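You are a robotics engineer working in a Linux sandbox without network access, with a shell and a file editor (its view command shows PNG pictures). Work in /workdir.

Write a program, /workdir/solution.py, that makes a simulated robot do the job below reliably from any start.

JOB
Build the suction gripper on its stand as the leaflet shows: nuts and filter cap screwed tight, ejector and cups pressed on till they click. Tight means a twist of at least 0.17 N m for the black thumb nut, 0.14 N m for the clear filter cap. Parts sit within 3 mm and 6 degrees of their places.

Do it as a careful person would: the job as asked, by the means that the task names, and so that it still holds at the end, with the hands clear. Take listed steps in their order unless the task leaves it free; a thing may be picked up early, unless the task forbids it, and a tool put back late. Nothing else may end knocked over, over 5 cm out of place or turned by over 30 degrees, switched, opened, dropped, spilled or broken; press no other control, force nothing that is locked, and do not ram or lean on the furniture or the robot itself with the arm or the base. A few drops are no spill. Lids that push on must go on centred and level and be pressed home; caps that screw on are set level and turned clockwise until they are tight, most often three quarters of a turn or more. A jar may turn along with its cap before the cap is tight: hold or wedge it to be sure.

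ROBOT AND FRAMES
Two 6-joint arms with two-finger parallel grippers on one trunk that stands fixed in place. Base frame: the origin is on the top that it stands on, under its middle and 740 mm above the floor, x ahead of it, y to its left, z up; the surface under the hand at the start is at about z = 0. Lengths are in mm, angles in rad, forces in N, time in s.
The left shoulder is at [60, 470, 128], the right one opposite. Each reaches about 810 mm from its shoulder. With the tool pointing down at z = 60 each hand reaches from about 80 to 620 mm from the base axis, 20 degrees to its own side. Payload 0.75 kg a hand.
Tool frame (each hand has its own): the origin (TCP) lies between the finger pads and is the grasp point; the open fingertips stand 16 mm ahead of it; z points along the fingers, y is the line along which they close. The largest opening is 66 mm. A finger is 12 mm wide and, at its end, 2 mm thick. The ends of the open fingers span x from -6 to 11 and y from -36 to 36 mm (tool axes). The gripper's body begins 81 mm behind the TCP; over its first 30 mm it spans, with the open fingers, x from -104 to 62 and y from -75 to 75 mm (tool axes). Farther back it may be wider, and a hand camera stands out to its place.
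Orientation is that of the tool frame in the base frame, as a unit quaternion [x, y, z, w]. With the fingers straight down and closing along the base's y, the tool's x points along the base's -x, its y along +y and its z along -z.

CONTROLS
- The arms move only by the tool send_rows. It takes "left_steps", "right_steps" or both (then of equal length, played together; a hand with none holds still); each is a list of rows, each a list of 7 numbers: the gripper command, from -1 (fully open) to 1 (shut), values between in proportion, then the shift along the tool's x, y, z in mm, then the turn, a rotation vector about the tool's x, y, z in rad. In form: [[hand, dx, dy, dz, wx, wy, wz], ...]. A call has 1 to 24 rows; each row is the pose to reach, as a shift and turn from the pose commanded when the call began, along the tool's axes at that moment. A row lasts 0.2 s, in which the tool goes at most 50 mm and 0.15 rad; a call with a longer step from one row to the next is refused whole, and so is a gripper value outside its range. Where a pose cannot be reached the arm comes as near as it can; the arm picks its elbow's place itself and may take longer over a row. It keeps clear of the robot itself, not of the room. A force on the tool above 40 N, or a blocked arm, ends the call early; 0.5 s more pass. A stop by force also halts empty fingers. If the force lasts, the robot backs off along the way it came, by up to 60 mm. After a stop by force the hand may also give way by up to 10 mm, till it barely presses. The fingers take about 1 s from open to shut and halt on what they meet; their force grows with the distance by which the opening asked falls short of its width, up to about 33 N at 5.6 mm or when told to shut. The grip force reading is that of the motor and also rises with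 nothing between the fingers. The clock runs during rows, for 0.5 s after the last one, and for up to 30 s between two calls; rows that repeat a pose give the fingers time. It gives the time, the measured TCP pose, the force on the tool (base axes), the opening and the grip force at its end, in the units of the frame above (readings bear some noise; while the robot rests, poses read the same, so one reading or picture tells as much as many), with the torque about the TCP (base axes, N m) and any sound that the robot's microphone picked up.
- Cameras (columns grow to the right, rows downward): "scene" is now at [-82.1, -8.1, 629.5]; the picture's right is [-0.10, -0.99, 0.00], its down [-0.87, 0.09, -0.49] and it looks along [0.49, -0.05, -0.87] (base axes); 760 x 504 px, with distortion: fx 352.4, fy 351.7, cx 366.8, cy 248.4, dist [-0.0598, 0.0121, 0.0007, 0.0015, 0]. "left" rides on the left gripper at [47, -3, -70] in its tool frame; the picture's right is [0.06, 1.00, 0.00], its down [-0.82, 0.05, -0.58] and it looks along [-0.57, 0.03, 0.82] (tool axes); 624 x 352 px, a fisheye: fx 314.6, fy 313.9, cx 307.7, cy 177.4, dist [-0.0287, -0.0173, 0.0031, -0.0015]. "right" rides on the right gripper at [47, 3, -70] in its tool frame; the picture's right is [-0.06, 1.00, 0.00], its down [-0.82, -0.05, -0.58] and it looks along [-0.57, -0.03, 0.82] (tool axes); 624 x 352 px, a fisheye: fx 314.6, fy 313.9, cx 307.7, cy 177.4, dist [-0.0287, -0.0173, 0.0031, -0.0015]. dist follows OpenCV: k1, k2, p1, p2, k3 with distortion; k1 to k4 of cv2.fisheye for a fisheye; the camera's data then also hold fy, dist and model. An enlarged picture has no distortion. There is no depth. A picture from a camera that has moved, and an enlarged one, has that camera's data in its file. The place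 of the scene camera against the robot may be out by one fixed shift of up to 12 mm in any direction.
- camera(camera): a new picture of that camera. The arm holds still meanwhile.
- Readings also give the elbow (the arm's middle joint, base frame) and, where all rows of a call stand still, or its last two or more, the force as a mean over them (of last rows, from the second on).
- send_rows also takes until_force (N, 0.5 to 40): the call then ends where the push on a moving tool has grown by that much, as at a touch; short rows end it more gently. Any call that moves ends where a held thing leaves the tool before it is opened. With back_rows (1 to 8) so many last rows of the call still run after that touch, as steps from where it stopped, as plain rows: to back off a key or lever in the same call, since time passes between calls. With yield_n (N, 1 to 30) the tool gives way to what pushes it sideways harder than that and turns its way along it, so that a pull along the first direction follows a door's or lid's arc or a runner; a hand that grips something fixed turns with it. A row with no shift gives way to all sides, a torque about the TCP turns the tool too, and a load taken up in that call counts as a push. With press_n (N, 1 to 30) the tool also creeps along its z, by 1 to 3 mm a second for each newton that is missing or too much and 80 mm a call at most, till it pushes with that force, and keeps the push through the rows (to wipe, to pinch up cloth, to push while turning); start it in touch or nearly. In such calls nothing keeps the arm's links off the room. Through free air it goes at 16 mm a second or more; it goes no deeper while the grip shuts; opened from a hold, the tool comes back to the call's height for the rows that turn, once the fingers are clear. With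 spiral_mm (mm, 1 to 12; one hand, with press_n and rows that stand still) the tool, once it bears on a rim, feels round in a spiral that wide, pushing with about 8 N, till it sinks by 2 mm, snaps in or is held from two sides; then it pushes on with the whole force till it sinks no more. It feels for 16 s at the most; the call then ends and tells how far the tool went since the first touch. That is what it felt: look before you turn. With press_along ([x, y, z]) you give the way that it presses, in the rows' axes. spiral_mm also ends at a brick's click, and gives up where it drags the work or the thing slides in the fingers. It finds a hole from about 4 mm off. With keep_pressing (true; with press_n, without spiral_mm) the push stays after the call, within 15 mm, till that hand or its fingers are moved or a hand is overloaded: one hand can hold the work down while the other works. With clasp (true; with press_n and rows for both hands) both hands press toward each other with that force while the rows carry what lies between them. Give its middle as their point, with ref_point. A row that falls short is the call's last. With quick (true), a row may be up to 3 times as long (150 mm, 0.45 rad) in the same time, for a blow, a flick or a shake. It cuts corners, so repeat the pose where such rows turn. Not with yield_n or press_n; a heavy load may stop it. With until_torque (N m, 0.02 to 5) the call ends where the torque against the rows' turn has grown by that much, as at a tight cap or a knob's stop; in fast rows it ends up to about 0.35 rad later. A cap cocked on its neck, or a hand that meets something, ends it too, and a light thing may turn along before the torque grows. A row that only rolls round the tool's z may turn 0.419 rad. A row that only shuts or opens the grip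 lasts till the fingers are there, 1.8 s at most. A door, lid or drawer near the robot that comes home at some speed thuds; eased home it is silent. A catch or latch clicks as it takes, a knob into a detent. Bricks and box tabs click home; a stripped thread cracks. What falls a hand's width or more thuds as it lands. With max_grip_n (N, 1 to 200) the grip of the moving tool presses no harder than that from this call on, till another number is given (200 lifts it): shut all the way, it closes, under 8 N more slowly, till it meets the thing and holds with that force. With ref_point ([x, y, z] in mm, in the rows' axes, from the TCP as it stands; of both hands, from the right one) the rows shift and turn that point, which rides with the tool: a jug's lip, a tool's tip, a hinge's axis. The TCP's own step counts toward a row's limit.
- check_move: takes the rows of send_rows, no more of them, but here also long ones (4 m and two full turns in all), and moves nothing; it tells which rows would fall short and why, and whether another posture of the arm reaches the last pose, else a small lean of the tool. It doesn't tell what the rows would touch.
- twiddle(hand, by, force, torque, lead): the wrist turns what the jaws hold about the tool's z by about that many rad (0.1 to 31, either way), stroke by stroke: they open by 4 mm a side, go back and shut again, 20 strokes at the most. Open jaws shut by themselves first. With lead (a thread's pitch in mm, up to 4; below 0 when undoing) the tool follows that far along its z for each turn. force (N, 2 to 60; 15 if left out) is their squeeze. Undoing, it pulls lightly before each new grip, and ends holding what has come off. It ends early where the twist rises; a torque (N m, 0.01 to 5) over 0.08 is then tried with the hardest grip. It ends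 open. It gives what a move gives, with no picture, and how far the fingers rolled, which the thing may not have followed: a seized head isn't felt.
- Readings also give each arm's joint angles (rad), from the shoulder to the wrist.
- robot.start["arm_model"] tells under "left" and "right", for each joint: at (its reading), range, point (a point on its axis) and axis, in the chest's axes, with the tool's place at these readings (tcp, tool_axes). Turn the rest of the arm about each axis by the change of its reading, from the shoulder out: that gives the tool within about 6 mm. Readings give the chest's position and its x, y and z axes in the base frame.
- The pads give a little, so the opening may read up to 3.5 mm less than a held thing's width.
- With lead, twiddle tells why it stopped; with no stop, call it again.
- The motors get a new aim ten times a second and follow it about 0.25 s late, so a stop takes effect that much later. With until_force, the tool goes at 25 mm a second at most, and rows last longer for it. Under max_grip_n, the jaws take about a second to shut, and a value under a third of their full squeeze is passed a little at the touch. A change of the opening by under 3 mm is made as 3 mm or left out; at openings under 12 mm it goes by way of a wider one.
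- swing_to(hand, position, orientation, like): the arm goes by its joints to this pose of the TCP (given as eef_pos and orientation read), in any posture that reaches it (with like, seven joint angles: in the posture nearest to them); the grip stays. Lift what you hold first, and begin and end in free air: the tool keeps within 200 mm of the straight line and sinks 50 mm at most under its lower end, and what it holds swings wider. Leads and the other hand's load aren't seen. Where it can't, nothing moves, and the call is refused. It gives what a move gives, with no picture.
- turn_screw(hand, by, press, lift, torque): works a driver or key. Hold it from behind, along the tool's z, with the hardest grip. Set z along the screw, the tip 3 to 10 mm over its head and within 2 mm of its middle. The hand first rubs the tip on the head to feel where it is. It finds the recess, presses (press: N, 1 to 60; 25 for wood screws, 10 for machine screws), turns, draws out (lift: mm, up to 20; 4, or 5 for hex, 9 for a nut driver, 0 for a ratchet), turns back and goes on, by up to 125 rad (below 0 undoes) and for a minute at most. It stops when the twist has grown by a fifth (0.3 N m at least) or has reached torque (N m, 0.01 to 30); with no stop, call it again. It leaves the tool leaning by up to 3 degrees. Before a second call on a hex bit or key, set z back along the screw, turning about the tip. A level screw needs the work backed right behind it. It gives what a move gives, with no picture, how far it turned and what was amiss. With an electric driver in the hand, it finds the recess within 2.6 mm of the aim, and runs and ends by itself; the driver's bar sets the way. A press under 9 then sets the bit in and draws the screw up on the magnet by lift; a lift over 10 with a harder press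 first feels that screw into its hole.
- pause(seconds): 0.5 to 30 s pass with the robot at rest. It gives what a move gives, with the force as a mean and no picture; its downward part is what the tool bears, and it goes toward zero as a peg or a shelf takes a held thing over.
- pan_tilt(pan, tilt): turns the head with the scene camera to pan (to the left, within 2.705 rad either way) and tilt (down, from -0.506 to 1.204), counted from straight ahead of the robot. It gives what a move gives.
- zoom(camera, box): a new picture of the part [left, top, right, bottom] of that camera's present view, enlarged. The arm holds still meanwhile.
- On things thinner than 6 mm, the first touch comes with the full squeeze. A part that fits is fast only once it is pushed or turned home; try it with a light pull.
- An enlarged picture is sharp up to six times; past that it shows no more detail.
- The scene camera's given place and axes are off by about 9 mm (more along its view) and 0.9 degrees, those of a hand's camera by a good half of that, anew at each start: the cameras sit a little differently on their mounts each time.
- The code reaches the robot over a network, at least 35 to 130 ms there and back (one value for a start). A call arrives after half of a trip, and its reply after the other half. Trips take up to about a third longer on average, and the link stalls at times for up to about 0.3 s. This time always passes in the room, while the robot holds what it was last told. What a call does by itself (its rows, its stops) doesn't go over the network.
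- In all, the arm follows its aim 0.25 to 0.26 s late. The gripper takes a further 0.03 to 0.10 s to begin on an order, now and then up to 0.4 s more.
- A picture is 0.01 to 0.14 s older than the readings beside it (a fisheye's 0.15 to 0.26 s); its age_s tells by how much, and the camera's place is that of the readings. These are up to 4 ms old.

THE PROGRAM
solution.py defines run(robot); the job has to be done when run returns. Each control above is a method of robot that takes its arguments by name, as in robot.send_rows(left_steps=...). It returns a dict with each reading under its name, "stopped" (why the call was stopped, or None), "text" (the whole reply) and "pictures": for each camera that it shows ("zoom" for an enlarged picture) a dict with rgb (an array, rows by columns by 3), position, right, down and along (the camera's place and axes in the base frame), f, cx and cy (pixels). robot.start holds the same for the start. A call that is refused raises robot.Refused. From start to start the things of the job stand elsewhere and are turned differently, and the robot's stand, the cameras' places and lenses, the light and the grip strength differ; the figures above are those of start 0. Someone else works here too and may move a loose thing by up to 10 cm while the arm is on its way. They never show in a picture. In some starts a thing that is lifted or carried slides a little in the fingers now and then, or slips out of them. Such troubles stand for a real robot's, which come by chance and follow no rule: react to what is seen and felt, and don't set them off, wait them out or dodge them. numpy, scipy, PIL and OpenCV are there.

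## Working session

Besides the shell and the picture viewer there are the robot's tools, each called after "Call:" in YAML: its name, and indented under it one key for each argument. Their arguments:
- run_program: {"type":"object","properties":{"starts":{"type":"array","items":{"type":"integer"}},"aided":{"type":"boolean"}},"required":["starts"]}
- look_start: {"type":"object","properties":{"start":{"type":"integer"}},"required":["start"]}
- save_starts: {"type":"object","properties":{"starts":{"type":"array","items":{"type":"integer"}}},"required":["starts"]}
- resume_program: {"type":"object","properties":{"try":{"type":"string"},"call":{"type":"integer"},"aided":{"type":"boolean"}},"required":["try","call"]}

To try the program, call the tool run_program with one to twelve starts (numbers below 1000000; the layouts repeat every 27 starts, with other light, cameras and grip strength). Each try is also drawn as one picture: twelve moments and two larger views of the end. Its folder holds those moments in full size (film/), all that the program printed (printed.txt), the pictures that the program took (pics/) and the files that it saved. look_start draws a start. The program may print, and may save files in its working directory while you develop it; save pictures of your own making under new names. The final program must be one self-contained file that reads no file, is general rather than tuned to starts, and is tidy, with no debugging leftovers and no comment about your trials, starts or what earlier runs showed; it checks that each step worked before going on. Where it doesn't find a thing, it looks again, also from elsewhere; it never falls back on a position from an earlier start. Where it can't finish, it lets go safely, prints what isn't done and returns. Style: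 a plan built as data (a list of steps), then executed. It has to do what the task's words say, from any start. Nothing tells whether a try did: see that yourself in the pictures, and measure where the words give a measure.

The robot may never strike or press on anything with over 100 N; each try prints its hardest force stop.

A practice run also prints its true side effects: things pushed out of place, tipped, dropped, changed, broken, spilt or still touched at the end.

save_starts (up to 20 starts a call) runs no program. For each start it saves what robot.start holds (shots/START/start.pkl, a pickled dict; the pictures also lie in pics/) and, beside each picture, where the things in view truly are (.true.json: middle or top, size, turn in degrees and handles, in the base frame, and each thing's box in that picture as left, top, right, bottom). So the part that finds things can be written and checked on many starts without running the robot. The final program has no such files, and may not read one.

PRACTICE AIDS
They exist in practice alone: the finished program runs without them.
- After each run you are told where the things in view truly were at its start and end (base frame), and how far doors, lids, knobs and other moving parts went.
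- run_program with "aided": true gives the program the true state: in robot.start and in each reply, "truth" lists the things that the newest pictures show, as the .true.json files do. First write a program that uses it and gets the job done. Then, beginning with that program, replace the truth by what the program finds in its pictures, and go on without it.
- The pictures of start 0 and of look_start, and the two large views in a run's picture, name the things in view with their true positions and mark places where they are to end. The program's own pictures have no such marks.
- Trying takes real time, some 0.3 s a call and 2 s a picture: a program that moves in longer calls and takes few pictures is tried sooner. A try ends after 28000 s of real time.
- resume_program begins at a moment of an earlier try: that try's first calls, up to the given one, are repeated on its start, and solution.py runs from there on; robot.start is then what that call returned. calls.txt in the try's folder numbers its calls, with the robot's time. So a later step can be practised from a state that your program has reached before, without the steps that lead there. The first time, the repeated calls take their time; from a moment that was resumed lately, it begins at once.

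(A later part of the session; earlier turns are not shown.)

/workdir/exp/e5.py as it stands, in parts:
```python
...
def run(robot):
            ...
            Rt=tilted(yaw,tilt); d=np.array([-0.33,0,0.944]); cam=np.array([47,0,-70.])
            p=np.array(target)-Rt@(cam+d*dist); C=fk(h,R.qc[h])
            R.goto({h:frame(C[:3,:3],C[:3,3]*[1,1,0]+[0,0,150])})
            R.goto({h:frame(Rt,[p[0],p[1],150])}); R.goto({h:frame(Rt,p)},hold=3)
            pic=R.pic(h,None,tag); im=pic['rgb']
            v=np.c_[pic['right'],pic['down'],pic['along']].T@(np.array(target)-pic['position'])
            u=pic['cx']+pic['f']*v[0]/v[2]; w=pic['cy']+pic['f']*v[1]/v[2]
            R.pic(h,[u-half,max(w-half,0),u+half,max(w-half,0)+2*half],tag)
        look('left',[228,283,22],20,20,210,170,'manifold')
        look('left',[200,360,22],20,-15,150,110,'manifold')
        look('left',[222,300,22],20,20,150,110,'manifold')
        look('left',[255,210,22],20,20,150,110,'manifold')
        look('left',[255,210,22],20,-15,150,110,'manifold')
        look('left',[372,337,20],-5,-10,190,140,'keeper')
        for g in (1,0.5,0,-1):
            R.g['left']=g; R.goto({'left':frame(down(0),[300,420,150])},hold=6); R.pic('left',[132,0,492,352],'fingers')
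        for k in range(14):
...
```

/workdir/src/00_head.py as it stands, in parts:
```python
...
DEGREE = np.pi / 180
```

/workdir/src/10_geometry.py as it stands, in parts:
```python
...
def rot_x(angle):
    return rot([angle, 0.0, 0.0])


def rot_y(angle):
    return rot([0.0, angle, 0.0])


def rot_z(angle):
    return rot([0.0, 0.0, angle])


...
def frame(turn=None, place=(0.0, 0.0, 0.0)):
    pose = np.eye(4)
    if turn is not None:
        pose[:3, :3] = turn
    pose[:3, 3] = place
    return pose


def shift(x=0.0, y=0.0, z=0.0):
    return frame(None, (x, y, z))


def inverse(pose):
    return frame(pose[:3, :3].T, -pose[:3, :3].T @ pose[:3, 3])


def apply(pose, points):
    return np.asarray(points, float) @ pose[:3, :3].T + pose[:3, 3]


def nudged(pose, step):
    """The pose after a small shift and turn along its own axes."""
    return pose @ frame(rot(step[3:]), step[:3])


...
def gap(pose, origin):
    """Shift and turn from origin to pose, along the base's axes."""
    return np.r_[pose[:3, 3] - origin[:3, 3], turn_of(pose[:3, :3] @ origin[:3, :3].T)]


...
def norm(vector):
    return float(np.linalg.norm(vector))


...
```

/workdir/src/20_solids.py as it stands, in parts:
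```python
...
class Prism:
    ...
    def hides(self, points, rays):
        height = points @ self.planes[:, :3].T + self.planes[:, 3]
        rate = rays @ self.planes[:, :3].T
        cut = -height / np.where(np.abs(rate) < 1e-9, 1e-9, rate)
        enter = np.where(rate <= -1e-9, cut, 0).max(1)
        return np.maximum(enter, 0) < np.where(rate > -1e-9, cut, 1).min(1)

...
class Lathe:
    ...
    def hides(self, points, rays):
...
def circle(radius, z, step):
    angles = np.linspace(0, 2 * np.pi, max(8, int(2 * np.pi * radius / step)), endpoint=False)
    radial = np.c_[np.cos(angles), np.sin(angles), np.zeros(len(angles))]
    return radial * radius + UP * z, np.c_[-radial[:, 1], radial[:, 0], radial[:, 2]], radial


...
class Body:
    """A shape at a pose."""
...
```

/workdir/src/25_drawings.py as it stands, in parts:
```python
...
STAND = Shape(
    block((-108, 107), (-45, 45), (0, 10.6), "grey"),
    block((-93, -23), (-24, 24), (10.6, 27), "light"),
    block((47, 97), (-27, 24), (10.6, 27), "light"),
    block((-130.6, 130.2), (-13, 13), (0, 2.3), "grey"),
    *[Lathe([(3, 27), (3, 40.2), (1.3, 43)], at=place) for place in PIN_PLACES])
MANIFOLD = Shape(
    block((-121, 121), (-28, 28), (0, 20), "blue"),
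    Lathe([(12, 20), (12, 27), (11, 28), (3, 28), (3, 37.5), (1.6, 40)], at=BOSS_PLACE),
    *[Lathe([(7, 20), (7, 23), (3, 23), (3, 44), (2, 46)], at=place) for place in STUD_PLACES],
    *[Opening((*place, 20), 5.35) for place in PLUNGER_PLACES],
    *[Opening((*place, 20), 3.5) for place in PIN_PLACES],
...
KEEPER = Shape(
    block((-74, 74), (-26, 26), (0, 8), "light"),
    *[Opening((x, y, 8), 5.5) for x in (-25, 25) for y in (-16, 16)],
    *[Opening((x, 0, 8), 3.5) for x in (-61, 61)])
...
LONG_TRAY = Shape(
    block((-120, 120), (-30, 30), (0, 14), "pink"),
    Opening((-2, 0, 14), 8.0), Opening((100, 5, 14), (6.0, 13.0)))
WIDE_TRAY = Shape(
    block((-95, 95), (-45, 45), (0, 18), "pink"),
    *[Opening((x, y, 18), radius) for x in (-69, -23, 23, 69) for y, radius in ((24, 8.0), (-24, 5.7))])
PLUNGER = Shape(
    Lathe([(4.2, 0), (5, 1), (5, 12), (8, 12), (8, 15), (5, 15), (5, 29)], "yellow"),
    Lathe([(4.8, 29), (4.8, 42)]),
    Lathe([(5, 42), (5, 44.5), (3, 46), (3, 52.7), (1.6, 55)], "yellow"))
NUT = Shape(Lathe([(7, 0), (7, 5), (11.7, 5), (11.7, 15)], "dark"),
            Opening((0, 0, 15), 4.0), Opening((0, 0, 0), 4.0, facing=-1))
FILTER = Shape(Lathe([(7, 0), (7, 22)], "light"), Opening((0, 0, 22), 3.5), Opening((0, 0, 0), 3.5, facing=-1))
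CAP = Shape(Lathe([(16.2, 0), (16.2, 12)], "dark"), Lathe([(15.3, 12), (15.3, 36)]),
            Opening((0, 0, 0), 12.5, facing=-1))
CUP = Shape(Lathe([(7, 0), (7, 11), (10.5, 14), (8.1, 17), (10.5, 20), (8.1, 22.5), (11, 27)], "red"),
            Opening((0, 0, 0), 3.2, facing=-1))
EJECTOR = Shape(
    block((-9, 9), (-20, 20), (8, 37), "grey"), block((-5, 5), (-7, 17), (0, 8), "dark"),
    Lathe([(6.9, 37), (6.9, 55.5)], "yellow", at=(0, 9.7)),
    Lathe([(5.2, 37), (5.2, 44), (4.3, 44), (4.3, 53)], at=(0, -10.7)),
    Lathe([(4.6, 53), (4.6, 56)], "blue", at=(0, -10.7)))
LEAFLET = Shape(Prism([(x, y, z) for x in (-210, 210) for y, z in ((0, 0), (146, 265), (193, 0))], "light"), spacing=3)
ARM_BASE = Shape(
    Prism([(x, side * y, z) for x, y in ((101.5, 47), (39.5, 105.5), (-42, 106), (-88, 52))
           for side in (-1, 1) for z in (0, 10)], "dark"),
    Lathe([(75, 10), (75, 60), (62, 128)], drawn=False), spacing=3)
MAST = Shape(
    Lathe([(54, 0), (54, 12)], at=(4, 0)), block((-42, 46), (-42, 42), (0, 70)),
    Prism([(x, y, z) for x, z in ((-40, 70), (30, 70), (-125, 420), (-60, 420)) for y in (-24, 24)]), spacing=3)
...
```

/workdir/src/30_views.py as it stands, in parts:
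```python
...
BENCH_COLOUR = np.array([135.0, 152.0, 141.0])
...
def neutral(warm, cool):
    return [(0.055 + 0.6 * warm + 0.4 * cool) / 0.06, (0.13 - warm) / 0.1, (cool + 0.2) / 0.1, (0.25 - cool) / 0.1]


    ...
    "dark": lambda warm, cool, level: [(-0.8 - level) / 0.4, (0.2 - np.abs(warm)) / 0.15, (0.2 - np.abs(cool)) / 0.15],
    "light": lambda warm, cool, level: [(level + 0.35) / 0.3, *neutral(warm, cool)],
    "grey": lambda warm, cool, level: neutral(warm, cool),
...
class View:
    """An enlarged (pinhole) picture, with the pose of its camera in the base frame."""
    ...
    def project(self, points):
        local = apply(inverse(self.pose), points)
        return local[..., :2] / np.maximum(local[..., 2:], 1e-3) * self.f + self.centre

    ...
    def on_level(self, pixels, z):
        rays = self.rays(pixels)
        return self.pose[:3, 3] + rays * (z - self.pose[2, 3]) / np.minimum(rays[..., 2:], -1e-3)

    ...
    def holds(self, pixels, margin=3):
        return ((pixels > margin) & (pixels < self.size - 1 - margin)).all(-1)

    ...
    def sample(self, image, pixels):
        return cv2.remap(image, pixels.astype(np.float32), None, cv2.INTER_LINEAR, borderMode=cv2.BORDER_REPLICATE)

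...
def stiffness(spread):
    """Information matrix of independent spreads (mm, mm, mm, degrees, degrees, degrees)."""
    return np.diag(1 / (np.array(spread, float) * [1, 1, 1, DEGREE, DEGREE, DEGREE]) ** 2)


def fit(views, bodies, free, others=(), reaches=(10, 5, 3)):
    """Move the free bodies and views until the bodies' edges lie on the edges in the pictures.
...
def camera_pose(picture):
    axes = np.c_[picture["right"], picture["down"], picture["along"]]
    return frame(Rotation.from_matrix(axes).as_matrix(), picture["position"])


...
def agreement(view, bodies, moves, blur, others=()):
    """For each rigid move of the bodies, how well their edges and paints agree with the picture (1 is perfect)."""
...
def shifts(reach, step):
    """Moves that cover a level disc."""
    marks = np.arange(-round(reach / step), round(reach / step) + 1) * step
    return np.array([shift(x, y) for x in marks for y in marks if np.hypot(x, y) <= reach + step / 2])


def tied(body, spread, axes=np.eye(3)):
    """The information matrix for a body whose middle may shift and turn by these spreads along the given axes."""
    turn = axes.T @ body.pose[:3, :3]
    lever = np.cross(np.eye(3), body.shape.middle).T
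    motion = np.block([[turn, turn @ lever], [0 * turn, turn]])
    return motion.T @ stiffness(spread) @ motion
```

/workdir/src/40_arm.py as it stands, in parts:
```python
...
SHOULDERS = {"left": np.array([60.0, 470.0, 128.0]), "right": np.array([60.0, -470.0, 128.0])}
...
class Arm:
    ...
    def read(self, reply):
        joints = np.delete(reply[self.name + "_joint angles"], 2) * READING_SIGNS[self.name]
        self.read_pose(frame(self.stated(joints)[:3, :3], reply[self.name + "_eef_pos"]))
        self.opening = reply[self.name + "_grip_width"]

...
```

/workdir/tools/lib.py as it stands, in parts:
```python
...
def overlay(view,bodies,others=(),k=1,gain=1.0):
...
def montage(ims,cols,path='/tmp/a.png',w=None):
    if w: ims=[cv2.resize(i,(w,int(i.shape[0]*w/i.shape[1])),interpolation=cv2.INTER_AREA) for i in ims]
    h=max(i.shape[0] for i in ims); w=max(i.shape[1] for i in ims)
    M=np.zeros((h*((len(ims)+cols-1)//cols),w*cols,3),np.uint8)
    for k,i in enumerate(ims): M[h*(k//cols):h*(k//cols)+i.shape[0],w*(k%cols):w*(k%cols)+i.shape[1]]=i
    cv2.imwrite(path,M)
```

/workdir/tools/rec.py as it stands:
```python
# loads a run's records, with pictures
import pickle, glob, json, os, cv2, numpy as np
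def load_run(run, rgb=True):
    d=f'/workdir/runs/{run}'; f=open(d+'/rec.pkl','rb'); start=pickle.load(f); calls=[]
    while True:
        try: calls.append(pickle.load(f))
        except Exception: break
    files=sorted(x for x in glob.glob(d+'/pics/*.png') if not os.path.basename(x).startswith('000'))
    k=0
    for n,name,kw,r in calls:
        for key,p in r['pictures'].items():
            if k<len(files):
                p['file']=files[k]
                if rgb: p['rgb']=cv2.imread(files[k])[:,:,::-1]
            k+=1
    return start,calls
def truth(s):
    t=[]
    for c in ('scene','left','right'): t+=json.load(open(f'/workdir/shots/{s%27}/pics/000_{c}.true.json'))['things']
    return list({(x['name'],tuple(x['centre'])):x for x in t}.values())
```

View /tmp/a.png

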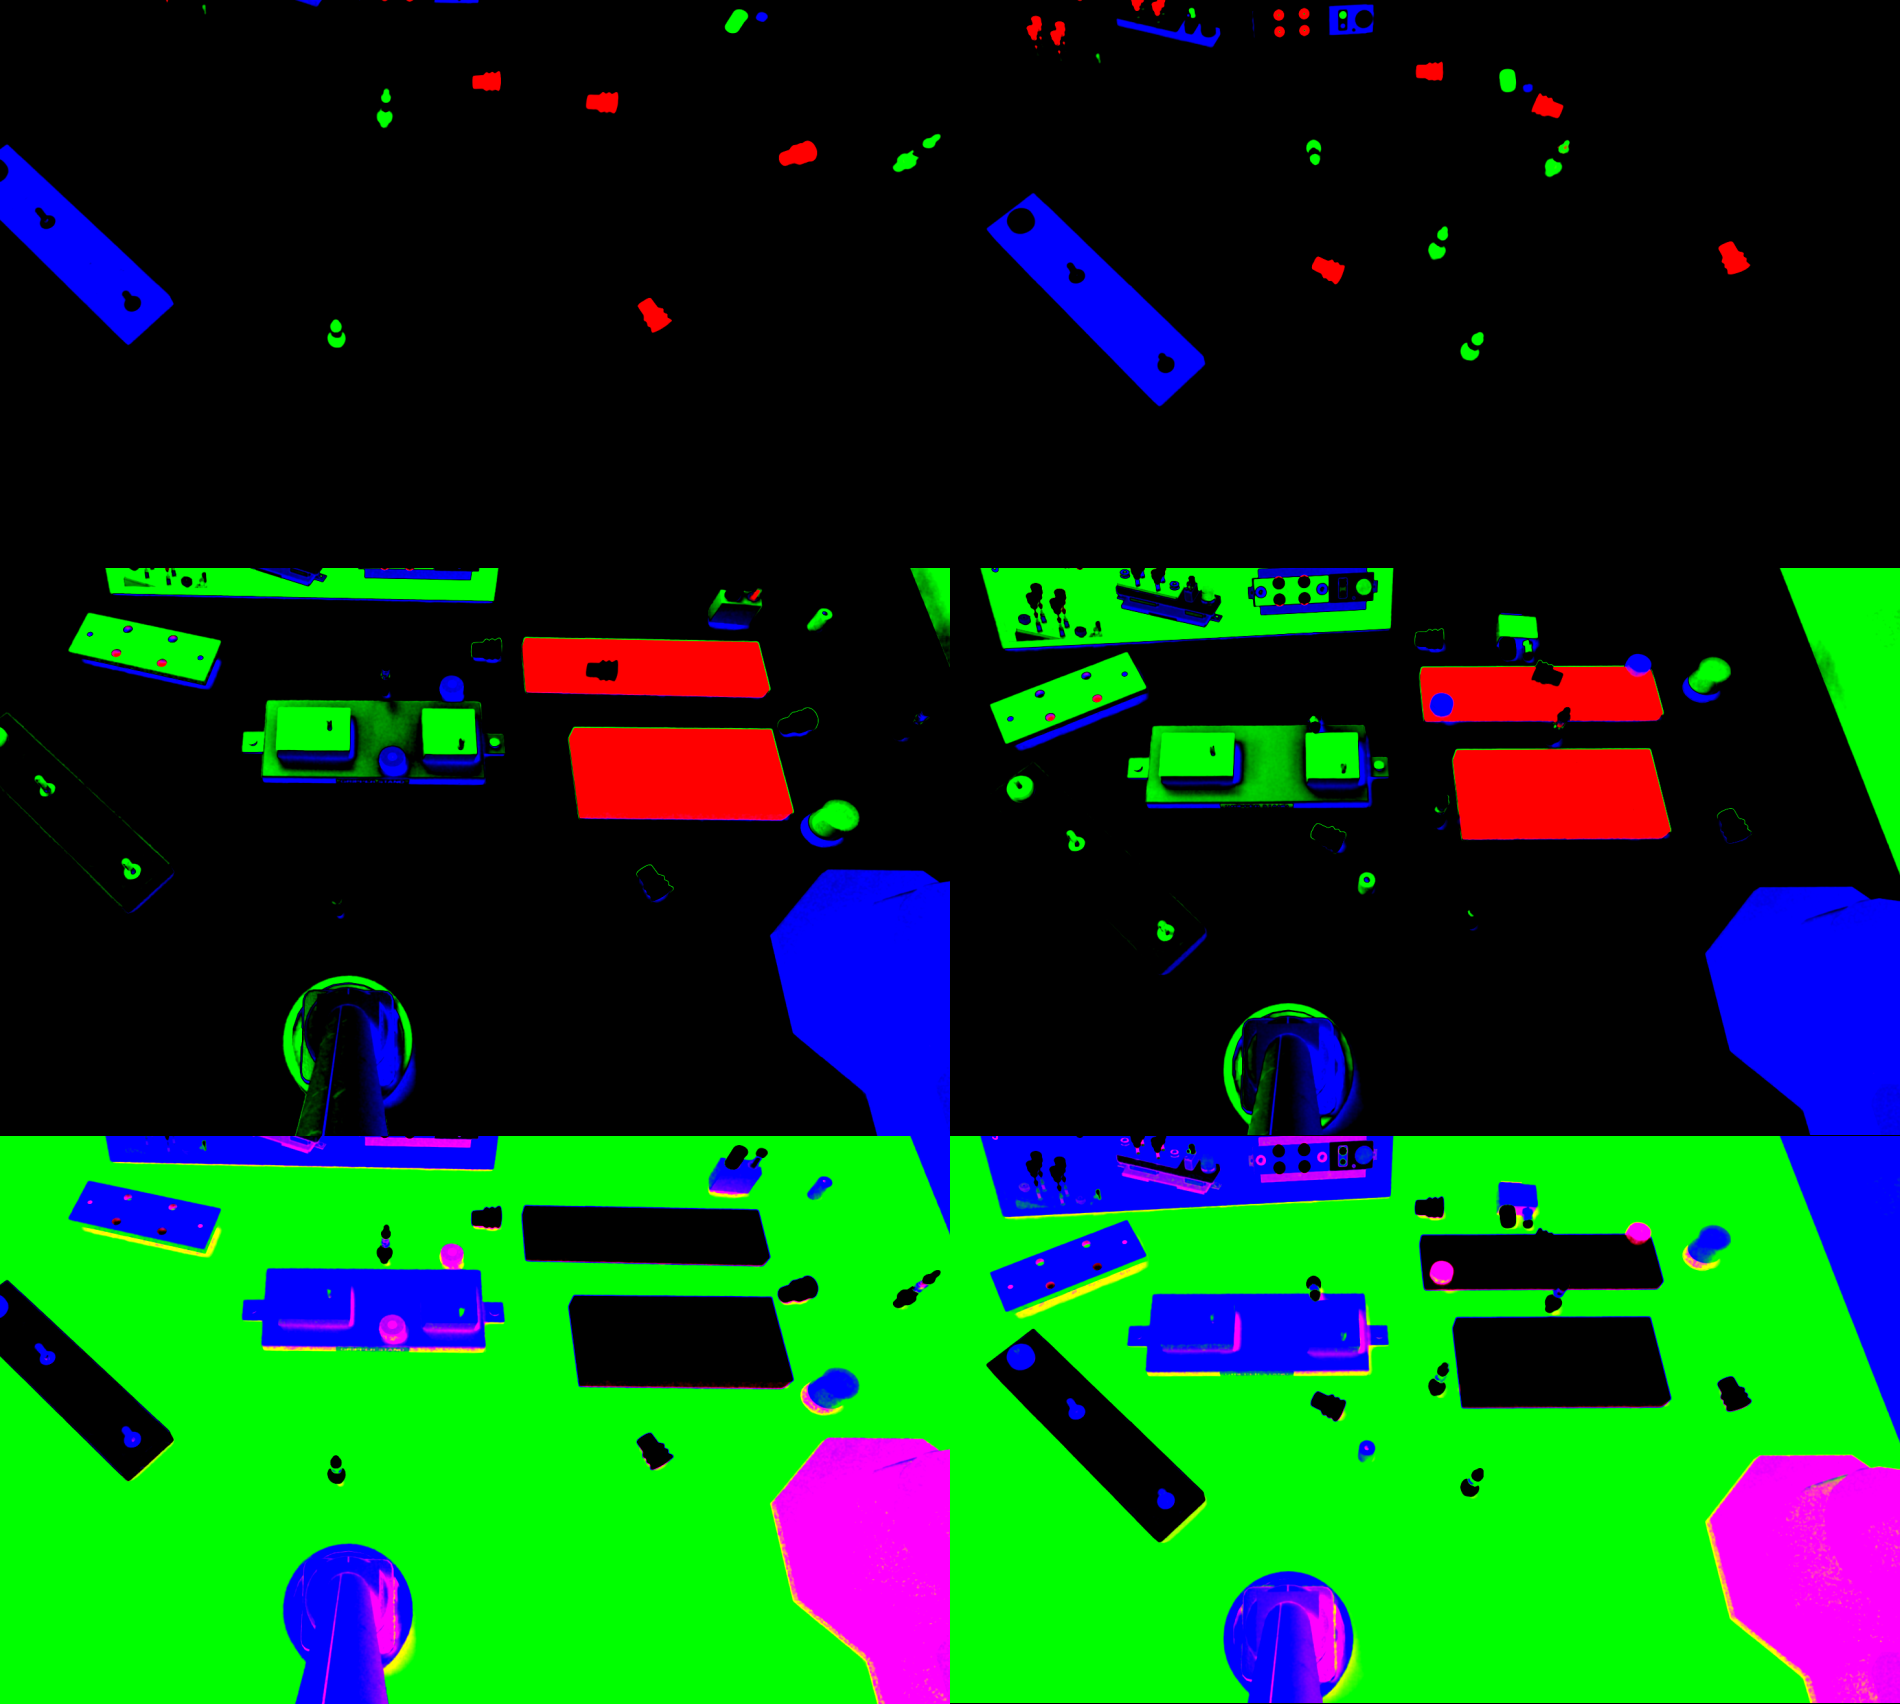

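```bash
cd /workdir; python - <<'E'
s=open('src/30_views.py').read()
s=s.replace("[(level + 0.35) / 0.3, *neutral(warm, cool)]","[(level + 0.2) / 0.3, *neutral(warm, cool)]")
open('src/30_views.py','w').write(s)
E
cat > src/35_things.py <<'E'
# ---------------------------------------------------------------- kinds of things, and finding them

ROUND = 24
FAIR_SCORE = 0.45


class Kind:
    """A kind of thing: its shape, the patch of paint that gives it away, and the ways it rests on a level top."""

    def __init__(self, name, shape, paint, patch, mark, count=1, rests=(np.eye(3),), rare=(), folds=1, lifts=(0,)):
        self.name, self.shape, self.count, self.folds, self.lifts = name, shape, count, folds, lifts
        self.paint, self.patch, self.mark = paint, np.array(patch), np.array(mark, float)
        self.small = shape.radius < 50
        self.rests, self.rare = ([self.resting(turn) for turn in turns] for turns in (rests, rare))

    def resting(self, turn):
        """The pose with this turn that has its lowest point at z = 0 and its middle over the origin."""
        middle = turn @ self.shape.middle
        return frame(turn, (-middle[0], -middle[1], -(self.shape.skin @ turn[2]).min()))

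    def turned(self, rest, step):
        """The rest in all the headings that can be told apart."""
        folds = self.folds if abs(rest[2, 2]) > 0.99 else 1
        return [frame(rot_z(yaw * DEGREE)) @ rest for yaw in np.arange(0, 360 / folds, step)]


def tipped(*degrees):
    return [rot_x(angle * DEGREE) for angle in degrees]


KINDS = {kind.name: kind for kind in (
    Kind("leaflet", LEAFLET, "light", (420, 40), (0, 20, 0)),
    Kind("manifold", MANIFOLD, "blue", (242, 62), (0, 0, 12)),
    Kind("stand", STAND, "grey", (215, 94), (0, 0, 7)),
    Kind("wide tray", WIDE_TRAY, "pink", (192, 98), (0, 0, 10)),
    Kind("long tray", LONG_TRAY, "pink", (242, 66), (0, 0, 8)),
    Kind("keeper", KEEPER, "light", (148, 52), (0, 0, 8), folds=2, lifts=(12, 0)),
    Kind("ejector", EJECTOR, "yellow", (14, 14), (0, 9.7, 47), 1,
         [rot_y(np.pi / 2), rot_y(-np.pi / 2), np.eye(3)], tipped(90, -90)),
    Kind("cup", CUP, "red", (20, 20), (0, 0, 15), 4, tipped(0, 88, 180), tipped(60, 120), ROUND),
    Kind("plunger", PLUNGER, "yellow", (14, 14), (0, 0, 15), 4, tipped(0), tipped(30, 55, 78, 98), ROUND),
    Kind("cap", CAP, "grey", (32, 32), (0, 0, 20), 1, tipped(0), tipped(92, 180), ROUND),
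    Kind("nut", NUT, "dark", (20, 20), (0, 0, 10), 2, tipped(0, 90, 180), tipped(45), ROUND),
    Kind("filter", FILTER, "light", (14, 14), (0, 0, 17), 1, tipped(0), tipped(90), ROUND))}


class Thing(Body):
    def __init__(self, kind, pose):
        super().__init__(kind.shape, pose)
        self.kind, self.score, self.fitted = kind, 0.0, False


class Relief:
    """The height of what stands on the bench, cell by cell."""

    CELL, CORNER, SIZE = 2.0, np.array([-260.0, -760.0]), (540, 760)

    def __init__(self, bodies):
        heights = np.zeros(self.SIZE, np.float32)
        for body in bodies:
            skin = body.skin
            np.maximum.at(heights, self.cells(skin), skin[:, 2].astype(np.float32))
        self.widened = {0: cv2.morphologyEx(heights, cv2.MORPH_CLOSE, np.ones((3, 3), np.uint8))}

    def cells(self, points):
        cells = ((points[..., :2] - self.CORNER) / self.CELL + 0.5).astype(int)
        return tuple(np.clip(cells[..., k], 0, size - 1) for k, size in enumerate(self.SIZE))

    def at(self, points, margin=0):
        """The greatest height within the margin of each point; a margin below 0 gives the least."""
        if margin not in self.widened:
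            size = 2 * round(abs(margin) / self.CELL) + 1
            disc = cv2.getStructuringElement(cv2.MORPH_ELLIPSE, (size, size))
            self.widened[margin] = (cv2.dilate if margin > 0 else cv2.erode)(self.widened[0], disc)
        return self.widened[margin][self.cells(np.asarray(points, float))]


def level_grid(middle, reach, cell):
    marks = np.arange(-reach, reach + cell / 2, cell)
    return np.stack(np.meshgrid(marks + middle[0], marks + middle[1], middle[2:], indexing="ij"), -1)[:, :, 0]


def patches(view, kind, middle, reach):
    """Where the picture shows a patch of the kind's paint and size: points and headings, the clearest first."""
    cell = 2.0 if kind.small else 4.0
    grid = level_grid((*middle[:2], kind.mark[2] + kind.lifts[0]), reach, cell)
    pixels = view.project(grid)
    paint = view.sample(view.paint(kind.paint), pixels) * view.holds(pixels)
    inner, outer = (tuple(((kind.patch[::-1] + rim) / cell / 2).astype(int) * 2 + 1) for rim in (-2, 6 * cell))
    share, size, found = np.prod(inner) / np.prod(outer), len(grid), []
    for yaw in (0,) if kind.small else range(0, 180, 3):
        turning = cv2.getRotationMatrix2D(((size - 1) / 2,) * 2, -yaw, 1)
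        turned = cv2.warpAffine(paint, turning, (size, size))
        inside = cv2.blur(turned, inner)
        contrast = inside - 0.7 * (cv2.blur(turned, outer) - share * inside) / (1 - share)
        peaks = (contrast > 0.22) & (contrast >= cv2.dilate(contrast, np.ones((9, 9))))
        for row, column in np.argwhere(peaks):
            point = grid[size // 2, size // 2] + rot_z(yaw * DEGREE) @ (grid[row, column] - grid[size // 2, size // 2])
            found.append((contrast[row, column], point, yaw * DEGREE))
    return [(point, yaw) for _, point, yaw in sorted(found, key=lambda entry: -entry[0])]


def score(view, body, others):
    return float(agreement(view, [body], np.eye(4)[None], max(1.0, 0.5 * view.scale(body.middle)), others)[0])


class Bench:
    """Everything known about the bench and what stands on it."""

    def __init__(self):
        self.fixtures = [Body(ARM_BASE, shift(*shoulder[:2])) for shoulder in SHOULDERS.values()]
        self.fixtures.append(Body(MAST, np.eye(4)))
        self.things, self.outline = [], None

    def bodies(self, without=()):
        return [body for body in self.fixtures + self.things if body not in without]

    def named(self, name):
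        return [thing for thing in self.things if thing.kind.name == name]

    def trace(self, view):
        """Take the outline of the bench top from a picture of all of it."""
        grid = level_grid((300, 0, 0), 760, 4)
        pixels = view.project(grid)
        green = (view.sample(view.paint("bench"), pixels) > 0.6) & view.holds(pixels)
        green = cv2.morphologyEx(green.astype(np.uint8), cv2.MORPH_OPEN, np.ones((7, 7), np.uint8))
        _, labels, sizes, _ = cv2.connectedComponentsWithStats(green)
        self.outline = ConvexHull(grid[labels == 1 + sizes[1:, cv2.CC_STAT_AREA].argmax()][:, :2]).equations

    def inset(self, points):
        """How far points lie inside the bench's outline."""
        return -(np.asarray(points)[..., :2] @ self.outline[:, :2].T + self.outline[:, 2]).max(-1)

    def candidates(self, view, kind, known, middle=(280, 0), reach=680, rare=False):
        """Things of this kind that the picture may show among the known bodies, each with its score."""
        slabs = [body for body in known if isinstance(body, Thing) and not body.kind.small]
        ground, eye = Relief(slabs), view.pose[:3, 3]
        tops = {round(body.pose[2, 3] + solid.corners[:, 2].max()) for body in slabs
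                for solid in body.shape.solids if isinstance(solid, Prism)}
        levels = sorted(top for top in tops | {0} if top < 70) if kind.small else kind.lifts
        screens = [body for body in (*known, *view.covers) if body not in slabs or body.kind.name == "leaflet"]
        found, tried = [], []
        for point, yaw in patches(view, kind, middle, reach):
            if len(tried) > kind.count + (5 if kind.small else 1):
                break
            if (self.inset(point) < 3 or any(norm(point - other) < 0.6 * kind.patch[1] for other in tried)
                    or any(body.shape.hides(apply(inverse(body.pose), point[None]), apply(inverse(body.pose), eye))[0]
                           for body in screens)):
                continue
            tried.append(point)
            near = [body for body in known if norm(body.middle - point) < body.shape.radius + kind.shape.radius + 90]
            guesses = []
            for rest, level in itertools.product(kind.rare if rare else kind.rests, levels):
                mark = view.on_level(view.project(point), level + apply(rest, kind.mark)[2])
                if kind.small and not ground.at(mark, -14) - 2 < level < ground.at(mark, 14) + 2:
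                    continue
                turns = kind.turned(rest, 20) if kind.small else [frame(rot_z(yaw + a)) for a in (0, np.pi)]
                poses = [shift(*(mark - apply(turn, kind.mark))) @ turn for turn in turns]
                guesses.append(self.best_guess(view, kind, poses, near))
            for thing in sorted(guesses, key=lambda guess: -guess.score)[:3]:
                if thing.score > 0.6 * FAIR_SCORE:
                    lean = 8 if rare else 0.05
                    fit([view], [thing], {thing: tied(thing, (4, 4, 0.05 + rare, lean, lean, 10))}, near, (7, 4, 2))
                    thing.score = score(view, thing, near) - 0.08 * rare - self.misfit(thing, ground)
                    found.append(thing)
        return found

    @staticmethod
    def best_guess(view, kind, poses, near):
        scale, step = view.scale(poses[0][:3, 3]), 2.0 if kind.small else 3.0
        moves, best = shifts(5 * step, step), Thing(kind, poses[0])
        for pose in poses:
            scores = agreement(view, [Body(kind.shape, pose)], moves, 0.6 * step * scale, near)
            if scores.max() > best.score:
                best.pose, best.score = moves[scores.argmax()] @ pose, scores.max()
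        return best

    @staticmethod
    def misfit(thing, ground):
        """A penalty for sinking into what is known, or for floating beside it."""
        skin = thing.skin
        sunk = (ground.at(skin, -2) - skin[:, 2]).max()
        afloat = skin[:, 2].min() - ground.at(thing.middle, 4) if thing.kind.small else 0
        return float(np.clip(max(sunk, afloat) - 2.5, 0, 6) * 0.04)

    def add_best(self, candidates):
        """Take in the best candidates that don't overlap what is there, up to each kind's count."""
        for thing in sorted(candidates, key=lambda candidate: -candidate.score):
            if thing.score > FAIR_SCORE and len(self.named(thing.kind.name)) < thing.kind.count:
                if not any(overlap(thing, other) for other in self.things if other.kind.small == thing.kind.small):
                    self.things.append(thing)

    def missing(self, small):
        return [kind for kind in KINDS.values() if kind.small == small and len(self.named(kind.name)) < kind.count]


def overlap(one, other):
    """Whether the middle of either lies in or on the other."""
    return any(np.linalg.norm(apply(a.pose, a.shape.dots) - b.middle, axis=1).min() < 0.7 * np.ptp(b.shape.dots, axis=0).min()
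               or norm(a.middle - b.middle) < 0.5 * np.ptp(a.shape.dots, axis=0).min() + 8
               for a, b in ((one, other), (other, one)))
E
python - <<'E'
s=open('/workdir/src/40_arm.py').read()
line='SHOULDERS = {"left": np.array([60.0, 470.0, 128.0]), "right": np.array([60.0, -470.0, 128.0])}\n'
assert line in s
E
cat > tools/f1.py <<'E'
exec(open('/workdir/tools/lib.py').read()); exec(open('/workdir/tools/rec.py').read())
NAMES={'blue manifold':'manifold','keeper plate':'keeper','white filter':'filter','brass plunger':'plunger','black thumb nut':'nut','clear filter cap':'cap','vacuum ejector':'ejector','red suction cup':'cup','fittings holder':'long tray','plunger holder':'wide tray','leaflet':'leaflet'}
def survey(s,verbose=False):
    p=pickle.load(open(f'/tmp/mos{s}.pkl','rb')); v=View(p,camera_pose(p))
    col=np.median(v.sample(v.rgb,v.project(level_grid((200,0,0),300,10))).reshape(-1,3),0)
    v=View(p,camera_pose(p),BENCH_COLOUR/col); B=Bench(); B.trace(v); t=time.process_time()
    for k in B.missing(False):
        c=B.candidates(v,k,B.bodies()); B.add_best(c)
        if verbose: print(k.name,[(round(x.score,2),x.middle.round()) for x in c],time.process_time()-t)
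    p0=v.pose.copy()
    big=[b for b in B.things if b.kind.name!='leaflet']
    for reaches in((24,14,8),(6,4,2)):
        m,H=fit([v],big+B.fixtures[:2],{v:stiffness((12,12,12,1,1,1))}|{b:tied(b,(20,20,.05,.02,.02,3)) for b in big},reaches=reaches)
    B.trace(v)
    print(s,'cam',gap(v.pose,p0)*[1,1,1,57,57,57],np.array(list(m.values())),'%.1fs'%(time.process_time()-t))
    for rare in(False,True):
        c=[x for k in B.missing(True) for x in B.candidates(v,k,B.bodies(),rare=rare)]
        if verbose:
            for x in sorted(c,key=lambda x:(x.kind.name,-x.score)): print('   ',x.kind.name,round(x.score,2),x.middle.round(),round(np.degrees(np.arccos(np.clip(x.pose[2,2],-1,1)))))
        B.add_best(c)
    out=[]
    for tr in truth(s):
        if tr['name'] not in NAMES: continue
        c=B.named(NAMES[tr['name']])
        if not c: out.append('MISSING '+tr['name']); continue
        x=min(c,key=lambda x:norm(x.middle-tr['centre'])); e=x.middle-tr['centre']; tilt=np.degrees(np.arccos(np.clip(x.pose[2,2],-1,1)))
        out.append('%s %.2f (%.0f %.0f %.0f)%s'%(x.kind.name[:4],x.score,*e,' TILT %d/%d'%(tilt,tr['tilt']) if abs(tilt-tr['tilt'])>10 else ''))
    print('   ',' | '.join(out),'%.1fs'%(time.process_time()-t))
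    return v,B
if __name__=='__main__':
    ims=[]
    for s in map(int,sys.argv[2:]):
        v,B=survey(s,sys.argv[1]=='v'); pickle.dump((v.pose,[(t.kind.name,t.pose) for t in B.things],B.outline),open(f'/tmp/sv{s}.pkl','wb'))
        a=v.project(np.array([[600,450,0],[-60,-560,0],[560,-560,0.]])).clip(0); ims.append(overlay(v,B.bodies())[int(a[0,1]):int(a[1,1]),max(0,int(a[0,0])-300):int(a[2,0]+300)])
    montage(ims[:4],1 if len(ims)==1 else 2,w=1900 if len(ims)==1 else 980)
E
python tools/f1.py v 12
```

```text
leaflet [(0.77, array([551., 107., 132.])), (0.47, array([685., -32., 133.])), (0.46, array([669., -31., 132.]))] 0.4672674429999999
manifold [(0.82, array([178., 187.,  23.]))] 0.703326465
stand [(0.67, array([288.,  36.,  22.]))] 1.101986378
wide tray [(0.79, array([ 253., -258.,    9.])), (0.22, array([ 388., -284.,    9.])), (0.32, array([ 389., -231.,    9.]))] 1.3113342799999999
long tray [(0.8, array([ 375., -261.,    7.])), (0.27, array([ 272., -284.,    7.])), (0.29, array([ 272., -239.,    7.]))] 1.4917552949999997
keeper [(0.47, array([371., 236.,   4.])), (0.73, array([363., 231.,  16.])), (0.15, array([477., 210.,   4.])), (0.26, array([465., 197.,  16.])), (0.03, array([304.,  94.,   4.]))] 1.800462378
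12 cam [ 8.44 -5.43 -8.1   0.17  0.1   0.42] [0.95 0.89 0.99 0.92 1.   0.2  0.36] 2.0s
    cap 0.65 [ 388. -427.   18.] 0
    cap 0.05 [260. -62.  18.] 0
    cap 0.05 [296. -61.  29.] 0
    cap 0.02 [293. -60.  32.] 0
    cup 0.75 [210. -34.  11.] 88
    cup 0.74 [ 223. -417.   11.] 88
    cup 0.64 [ 387. -261.   25.] 88
    cup 0.58 [ 446. -146.   11.] 88
    cup 0.41 [ 397. -266.   13.] 88
    cup 0.4 [ 399. -267.   11.] 88
    cup 0.39 [200. -37.  13.] 0
    cup 0.33 [ 432. -141.   14.] 0
    cup 0.31 [205. -40.  14.] 180
    cup 0.31 [ 208. -408.   13.] 0
    cup 0.3 [ 215. -414.   14.] 180
    cup 0.27 [ 445. -142.   13.] 180
    ejector 0.71 [ 452. -241.    9.] 90
    ejector 0.71 [ 452. -241.    9.] 90
    ejector 0.44 [ 442. -237.   20.] 90
    ejector 0.42 [ 439. -235.   23.] 90
    ejector -0.0 [ 392. -223.   30.] 0
    ejector -0.01 [ 393. -224.   28.] 0
    filter 0.74 [161. -68.  11.] 0
    filter 0.41 [294. -55.  38.] 0
    filter 0.38 [270. -21.  38.] 0
    filter 0.2 [278. -21.  31.] 0
    filter 0.16 [300. -56.  29.] 0
    filter 0.14 [278. -21.  29.] 0
    filter 0.13 [305. -57.  22.] 0
    filter 0.07 [442. 256.  22.] 0
    filter 0.07 [449. 260.  13.] 0
    filter 0.06 [439. 255.  25.] 0
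    filter 0.05 [470. -99.  13.] 0
    filter 0.04 [472. -99.  11.] 0
    nut 0.84 [ 351. -150.   21.] 0
    nut 0.82 [ 353. -150.   18.] 0
    nut 0.71 [ 352. -151.   26.] 90
    nut 0.69 [ 403. -357.   18.] 0
    nut 0.5 [ 412. -363.    8.] 0
    nut 0.49 [ 410. -362.   10.] 0
    nut 0.42 [-27. 458.  12.] 90
    nut 0.35 [ 383. -419.    7.] 0
    nut 0.31 [  93. -372.   12.] 90
    nut 0.28 [ 697. -511.    8.] 0
    nut 0.28 [ 691. -504.   12.] 90
    nut 0.28 [ 388. -423.    8.] 180
    nut 0.27 [ 382. -416.   12.] 90
    nut 0.21 [  97. -377.    8.] 0
    plunger 0.64 [ 229. -138.   28.] 0
    plunger 0.61 [ 323. -261.   28.] 0
    plunger 0.61 [ 128. -159.   28.] 0
    plunger 0.36 [ 311. -253.   45.] 0
    plunger 0.36 [ 309. -252.   47.] 0
    plunger 0.3 [ 697. -407.   27.] 0
    plunger 0.25 [ 691. -488.   28.] 0
    plunger 0.22 [ 429. -227.   27.] 0
    plunger -0.02 [ 418. -222.   41.] 0
    plunger 0.54 [333. -22.  19.] 56
    plunger 0.54 [332. -22.  21.] 56
    plunger 0.43 [ 410. -217.   40.] 28
    plunger 0.36 [ 692. -489.   26.] 30
    plunger 0.36 [ 419. -221.   28.] 30
    plunger 0.34 [ 693. -416.   26.] 39
    plunger 0.28 [ 686. -471.   19.] 55
    plunger 0.27 [ 691. -424.   26.] 35
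    plunger 0.27 [ 686. -413.   19.] 55
    plunger 0.27 [ 696. -425.   11.] 74
    plunger 0.26 [ 686. -424.   19.] 61
    plunger 0.26 [ 701. -474.    7.] 90
    plunger 0.25 [ 697. -478.   11.] 74
    plunger 0.25 [ 685. -475.   19.] 55
    plunger 0.25 [ 685. -448.   19.] 56
    plunger 0.25 [ 691. -462.   25.] 36
    plunger 0.24 [ 703. -473.    8.] 97
    plunger 0.22 [ 701. -432.    7.] 90
    plunger 0.19 [ 413. -218.   37.] 28
    plunger 0.15 [ 692. -443.   25.] 21
    plunger 0.13 [330. -26.  13.] 74
    plunger 0.12 [332. -26.  11.] 74
    plunger 0.1 [328. -23.  18.] 91
    plunger 0.08 [323. -22.  26.] 32
    mani 0.82 (-7 4 0) | keep 0.73 (-7 6 0) | filt 0.74 (-5 3 -0) | plun 0.54 (-6 4 1) | plun 0.64 (-3 2 -0) | plun 0.61 (-3 1 -0) | plun 0.61 (-3 4 -0) | nut 0.69 (-0 4 -4) | nut 0.84 (-4 4 -1) | cap 0.65 (-2 5 -0) | ejec 0.71 (-4 6 0) | cup 0.58 (-4 6 1) | cup 0.75 (-4 3 1) | cup 0.74 (-2 2 1) | cup 0.64 (-4 5 1) | long 0.80 (-3 5 0) 10.6s
```

```bash
cd /workdir; python tools/f1.py q 0 1 2 3 4 5 6 8 9 11 12 13
```

```text
0 cam [  5.68  -5.39 -13.85  -0.24   0.95   0.11] [0.92 0.87 1.   0.89 0.82 0.36 0.4 ] 1.8s
    mani 0.60 (2 1 0) | keep 0.52 (11 4 -12) | filt 0.47 (-120 434 23) TILT 89/0 | plun 0.64 (0 -1 -1) | plun 0.59 (1 0 -0) | plun 0.63 (1 -1 -1) | plun 0.64 (-0 -1 -0) | nut 0.76 (1 -0 -1) | nut 0.73 (1 0 -1) | cap 0.65 (-1 -0 -0) | ejec 0.72 (0 -2 0) | cup 0.69 (1 0 1) | cup 0.71 (-0 -1 1) | cup 0.70 (1 -1 1) | cup 0.68 (1 0 1) 6.1s
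1 cam [  0.59 -13.28 -14.71   0.53   0.34  -0.25] [0.93 0.85 0.99 0.88 0.94 0.44 0.47] 2.0s
    mani 0.77 (0 1 0) | keep 0.64 (-1 0 0) | filt 0.55 (-1 0 -0) | plun 0.66 (-1 0 -0) | plun 0.64 (-0 -1 -0) | plun 0.67 (-0 -1 -1) | plun 0.68 (-1 0 -1) | nut 0.76 (-2 0 -0) | nut 0.63 (-0 -0 -1) | cap 0.51 (-1 1 -0) | ejec 0.59 (-2 0 0) | cup 0.65 (-1 0 1) | cup 0.71 (-0 0 1) | cup 0.73 (-1 -0 1) | cup 0.68 (-0 -0 1) | long 0.80 (-1 0 -0) 5.1s
2 cam [-5.27 -1.57 -6.08 -0.2  -0.    0.46] [0.96 0.89 1.   0.97 0.99 0.43 0.37] 1.5s
    mani 0.88 (-1 1 0) | keep 0.72 (-0 0 0) | MISSING white filter | plun 0.67 (-1 1 -1) | plun 0.67 (-1 -0 -1) | plun 0.63 (-0 0 -0) | plun 0.65 (-0 -0 -0) | nut 0.68 (-0 0 -1) | nut 0.75 (-1 -0 -0) | MISSING clear filter cap | ejec 0.67 (-0 -1 0) | cup 0.73 (-1 -0 1) | cup 0.63 (-1 -0 1) | cup 0.70 (-0 -1 1) | cup 0.59 (-2 -1 3) | MISSING leaflet 6.0s
3 cam [-7.92  0.06  4.33 -0.35  0.25  0.16] [0.93 0.86 0.99 0.94 0.99 0.22 0.38] 1.8s
    mani 0.91 (7 -4 -0) | keep 0.92 (8 -5 0) | MISSING white filter | plun 0.62 (4 -3 -1) | plun 0.68 (3 -6 -1) | plun 0.63 (4 -2 -1) | plun 0.68 (-0 -4 -1) | nut 0.80 (3 -5 -1) | nut 0.78 (-0 -6 -1) | cap 0.66 (4 -5 -0) | ejec 0.71 (2 -2 0) | cup 0.73 (3 -3 1) | cup 0.73 (1 -5 1) | cup 0.72 (2 -4 1) | cup 0.64 (-0 -4 1) | leaf 0.65 (18 -6 -0) 5.9s
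4 cam [-1.77  4.63 14.91 -0.55  0.04  0.79] [0.94 0.82 0.99 0.99 0.84 0.49 0.38] 1.9s
    mani 0.65 (-0 -0 -0) | keep 0.79 (6 2 -12) | filt 0.73 (-1 -1 -0) | plun 0.67 (-1 -0 -1) | plun 0.61 (-0 -1 -1) | plun 0.58 (0 -0 -1) | plun 0.65 (-3 -1 -1) | nut 0.72 (0 -0 -1) | nut 0.61 (-1 -1 -1) | cap 0.61 (-1 -0 -0) | ejec 0.73 (-2 -1 0) | cup 0.74 (-0 -0 -0) | cup 0.67 (-2 -0 1) | cup 0.69 (-1 -1 1) | cup 0.73 (-1 -0 1) 5.1s
5 cam [ -1.99  -4.87 -18.29   0.63   0.54   0.96] [0.92 0.84 1.   0.87 0.83 0.39 0.4 ] 1.9s
    mani 0.80 (-1 -2 -0) | keep 0.64 (8 2 -12) | MISSING white filter | plun 0.63 (-1 -2 -1) | plun 0.67 (-0 -1 -1) | plun 0.69 (-1 -1 -1) | plun 0.64 (0 -2 -0) | nut 0.72 (-1 -1 -1) | nut 0.65 (-0 -1 -2) | cap 0.62 (-1 -1 -0) | ejec 0.76 (-0 -2 -0) | cup 0.72 (-0 -1 1) | cup 0.66 (-1 -1 1) | cup 0.70 (-1 -1 1) | cup 0.66 (-0 -1 1) | wide 0.58 (-1 -2 -0) 6.9s
6 cam [ -8.39   4.76 -11.41  -0.36  -0.3   -0.19] [0.94 0.76 0.97 1.   0.98 0.48 0.37] 1.9s
    mani 0.80 (-0 -1 0) | keep 0.58 (-0 -1 0) | filt 0.65 (-0 -1 0) | plun 0.61 (-0 -1 -0) | plun 0.66 (-1 -1 -1) | plun 0.64 (-1 -1 -1) | plun 0.67 (-0 -2 -0) | nut 0.76 (167 -258 -12) | nut 0.76 (-1 -1 -0) | cap 0.57 (-0 -1 0) | ejec 0.67 (-1 -1 0) | cup 0.66 (-1 -2 1) | cup 0.79 (-0 -1 1) | cup 0.60 (-1 -2 1) | cup 0.64 (-1 -1 1) | wide 0.85 (-0 -1 0) 5.6s
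8 cam [-9.86  4.02  3.32  0.04  0.37  0.15] [0.95 0.83 0.99 0.98 1.   0.37 0.36] 1.7s
    mani 0.93 (-1 -2 -0) | keep 0.82 (-0 -2 0) | filt 0.68 (-0 -1 -0) | plun 0.64 (-1 -2 -1) | plun 0.67 (-1 -2 -1) | plun 0.60 (-1 -2 -1) | plun 0.63 (-1 -1 -1) | nut 0.64 (-0 -2 -0) | nut 0.69 (-0 -1 -1) | cap 0.56 (-1 -2 0) | MISSING vacuum ejector | cup 0.68 (-1 -2 1) | cup 0.73 (-0 -2 -1) | cup 0.60 (-0 -1 1) | cup 0.73 (-0 -2 1) | long 1.01 (-0 -2 -0) 5.2s
9 cam [ 8.32  3.54 -1.75  0.21  0.59 -0.11] [0.89 0.85 1.   0.99 0.98 0.47 0.47] 1.9s
    mani 0.92 (-0 -1 0) | keep 0.79 (-1 -1 0) | MISSING white filter | plun 0.67 (0 -1 -0) | plun 0.63 (-1 -2 -1) | plun 0.67 (-1 -1 -1) | plun 0.67 (-0 -1 -1) | nut 0.66 (-0 -1 -1) | nut 0.78 (-1 -1 -1) | cap 0.55 (-1 -1 -0) | ejec 0.69 (-0 -1 0) | cup 0.73 (-0 -1 1) | cup 0.64 (-1 -1 1) | cup 0.69 (-1 -1 1) | cup 0.65 (-0 -1 1) | long 0.90 (-1 -1 0) 5.5s
11 cam [  2.35   6.14 -15.75  -0.05   0.74  -0.22] [0.93 0.84 1.   0.85 0.75 0.46 0.47] 2.1s
    mani 0.69 (-0 1 -0) | keep 0.57 (7 7 -12) | filt 0.45 (-200 439 23) TILT 86/0 | plun 0.67 (0 1 -0) | plun 0.65 (-0 -0 -0) | plun 0.62 (0 1 -0) | plun 0.65 (-1 1 -0) | nut 0.74 (-4 1 1) | nut 0.78 (-1 -0 -0) | cap 0.59 (0 0 -0) | ejec 0.68 (-2 2 2) | cup 0.74 (-1 -1 1) | cup 0.69 (-1 0 1) | cup 0.64 (-2 0 1) | cup 0.73 (-1 0 1) | long 0.67 (-1 0 -0) 6.8s
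12 cam [ 8.44 -5.43 -8.1   0.17  0.1   0.42] [0.95 0.89 0.99 0.92 1.   0.2  0.36] 1.9s
    mani 0.82 (-7 4 0) | keep 0.73 (-7 6 0) | filt 0.74 (-5 3 -0) | plun 0.54 (-6 4 1) | plun 0.64 (-3 2 -0) | plun 0.61 (-3 1 -0) | plun 0.61 (-3 4 -0) | nut 0.69 (-0 4 -4) | nut 0.84 (-4 4 -1) | cap 0.65 (-2 5 -0) | ejec 0.71 (-4 6 0) | cup 0.58 (-4 6 1) | cup 0.75 (-4 3 1) | cup 0.74 (-2 2 1) | cup 0.64 (-4 5 1) | long 0.80 (-3 5 0) 10.4s
13 cam [  6.88  -5.57 -14.13   0.82   0.49  -0.52] [0.95 0.88 1.   0.87 0.98 0.43 0.39] 1.6s
    mani 0.80 (-0 -1 0) | keep 0.65 (-1 -1 0) | filt 0.59 (-1 -1 -0) | plun 0.64 (-0 -2 -1) | plun 0.64 (-0 -2 -1) | plun 0.62 (-0 -1 -0) | plun 0.64 (45 -106 -1) | nut 0.78 (-1 -1 -1) | nut 0.67 (-1 -2 -0) | cap 0.61 (-1 -1 -0) | ejec 0.72 (-0 -2 0) | cup 0.72 (-0 -1 1) | cup 0.67 (-1 -1 1) | cup 0.68 (-1 -1 1) | cup 0.63 (-1 -2 1) 5.8s
```

```bash
cd /workdir; cat > tools/f2.py <<'E'
__name__='x'; exec(open('/workdir/tools/f1.py').read())
def trueview(s):
    p=pickle.load(open(f'/tmp/mos{s}.pkl','rb')); v=View(p,camera_pose(p))
    col=np.median(v.sample(v.rgb,v.project(level_grid((200,0,0),300,10))).reshape(-1,3),0)
    pose,things,outl=pickle.load(open(f'/tmp/sv{s}.pkl','rb')); v=View(p,pose,BENCH_COLOUR/col)
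    T=[Thing(KINDS[n],q) for n,q in things]; pairs=[]
    for tr in truth(s):
        c=[t for t in T if t.kind.name==NAMES.get(tr['name']) and norm(t.middle-tr['centre'])<11 and t.kind.name in('manifold','plunger','cap','nut','filter','long tray','wide tray') and tr['tilt']==0 and abs(t.middle[2]-tr['centre'][2])<2]
        if c: pairs.append((v.project(c[0].middle),np.r_[tr['centre'][:2],c[0].middle[2]]))
    from scipy.optimize import least_squares
    uv=np.array([p[0] for p in pairs]); X=np.array([p[1] for p in pairs]); p0=v.pose.copy()
    def f(x): v.pose=nudged(p0,x); return np.r_[(v.project(X)-uv).ravel(),x/[20,20,20,.03,.03,.03]]
    r=least_squares(f,np.zeros(6),loss='soft_l1'); f(r.x); print(s,len(pairs),'rms',r.fun[:-6].std(),gap(v.pose,camera_pose(p))*[1,1,1,57,57,57])
    return v
ims=[]
for s in (0,9,3):
    v=trueview(s)
    for c in((60,470),(60,-470)):
        g=level_grid((*c,10),160,0.5)[::-1,::-1]; im=np.clip(v.sample(v.rgb,v.project(g))*1.5,0,255).astype(np.uint8)[:,:,::-1].copy()
        for k in range(-150,151,50):
            q=int(320-2*k); cv2.line(im,(q,0),(q,640),(255,255,0),1) if k else None; cv2.line(im,(0,q),(640,q),(255,255,0),1) if k else None
        for x,y,z in ARM_BASE.pieces[0].corners: cv2.circle(im,(int(320-2*y),int(320-2*x)),3,(0,0,255),-1)
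        ims.append(im)
montage([ims[i] for i in(0,2,4,1,3,5)],3)
E
python tools/f2.py
```

```text
0 8 rms 0.43426890077311026 [ -1.01  -6.69 -18.89  -0.21   0.34   0.31]
9 9 rms 0.5109199853474921 [ 6.46  3.28 -2.96  0.32  0.37 -0.08]
3 8 rms 0.3290133415624134 [-10.67   0.62   7.44  -0.32   0.5    0.77]
```

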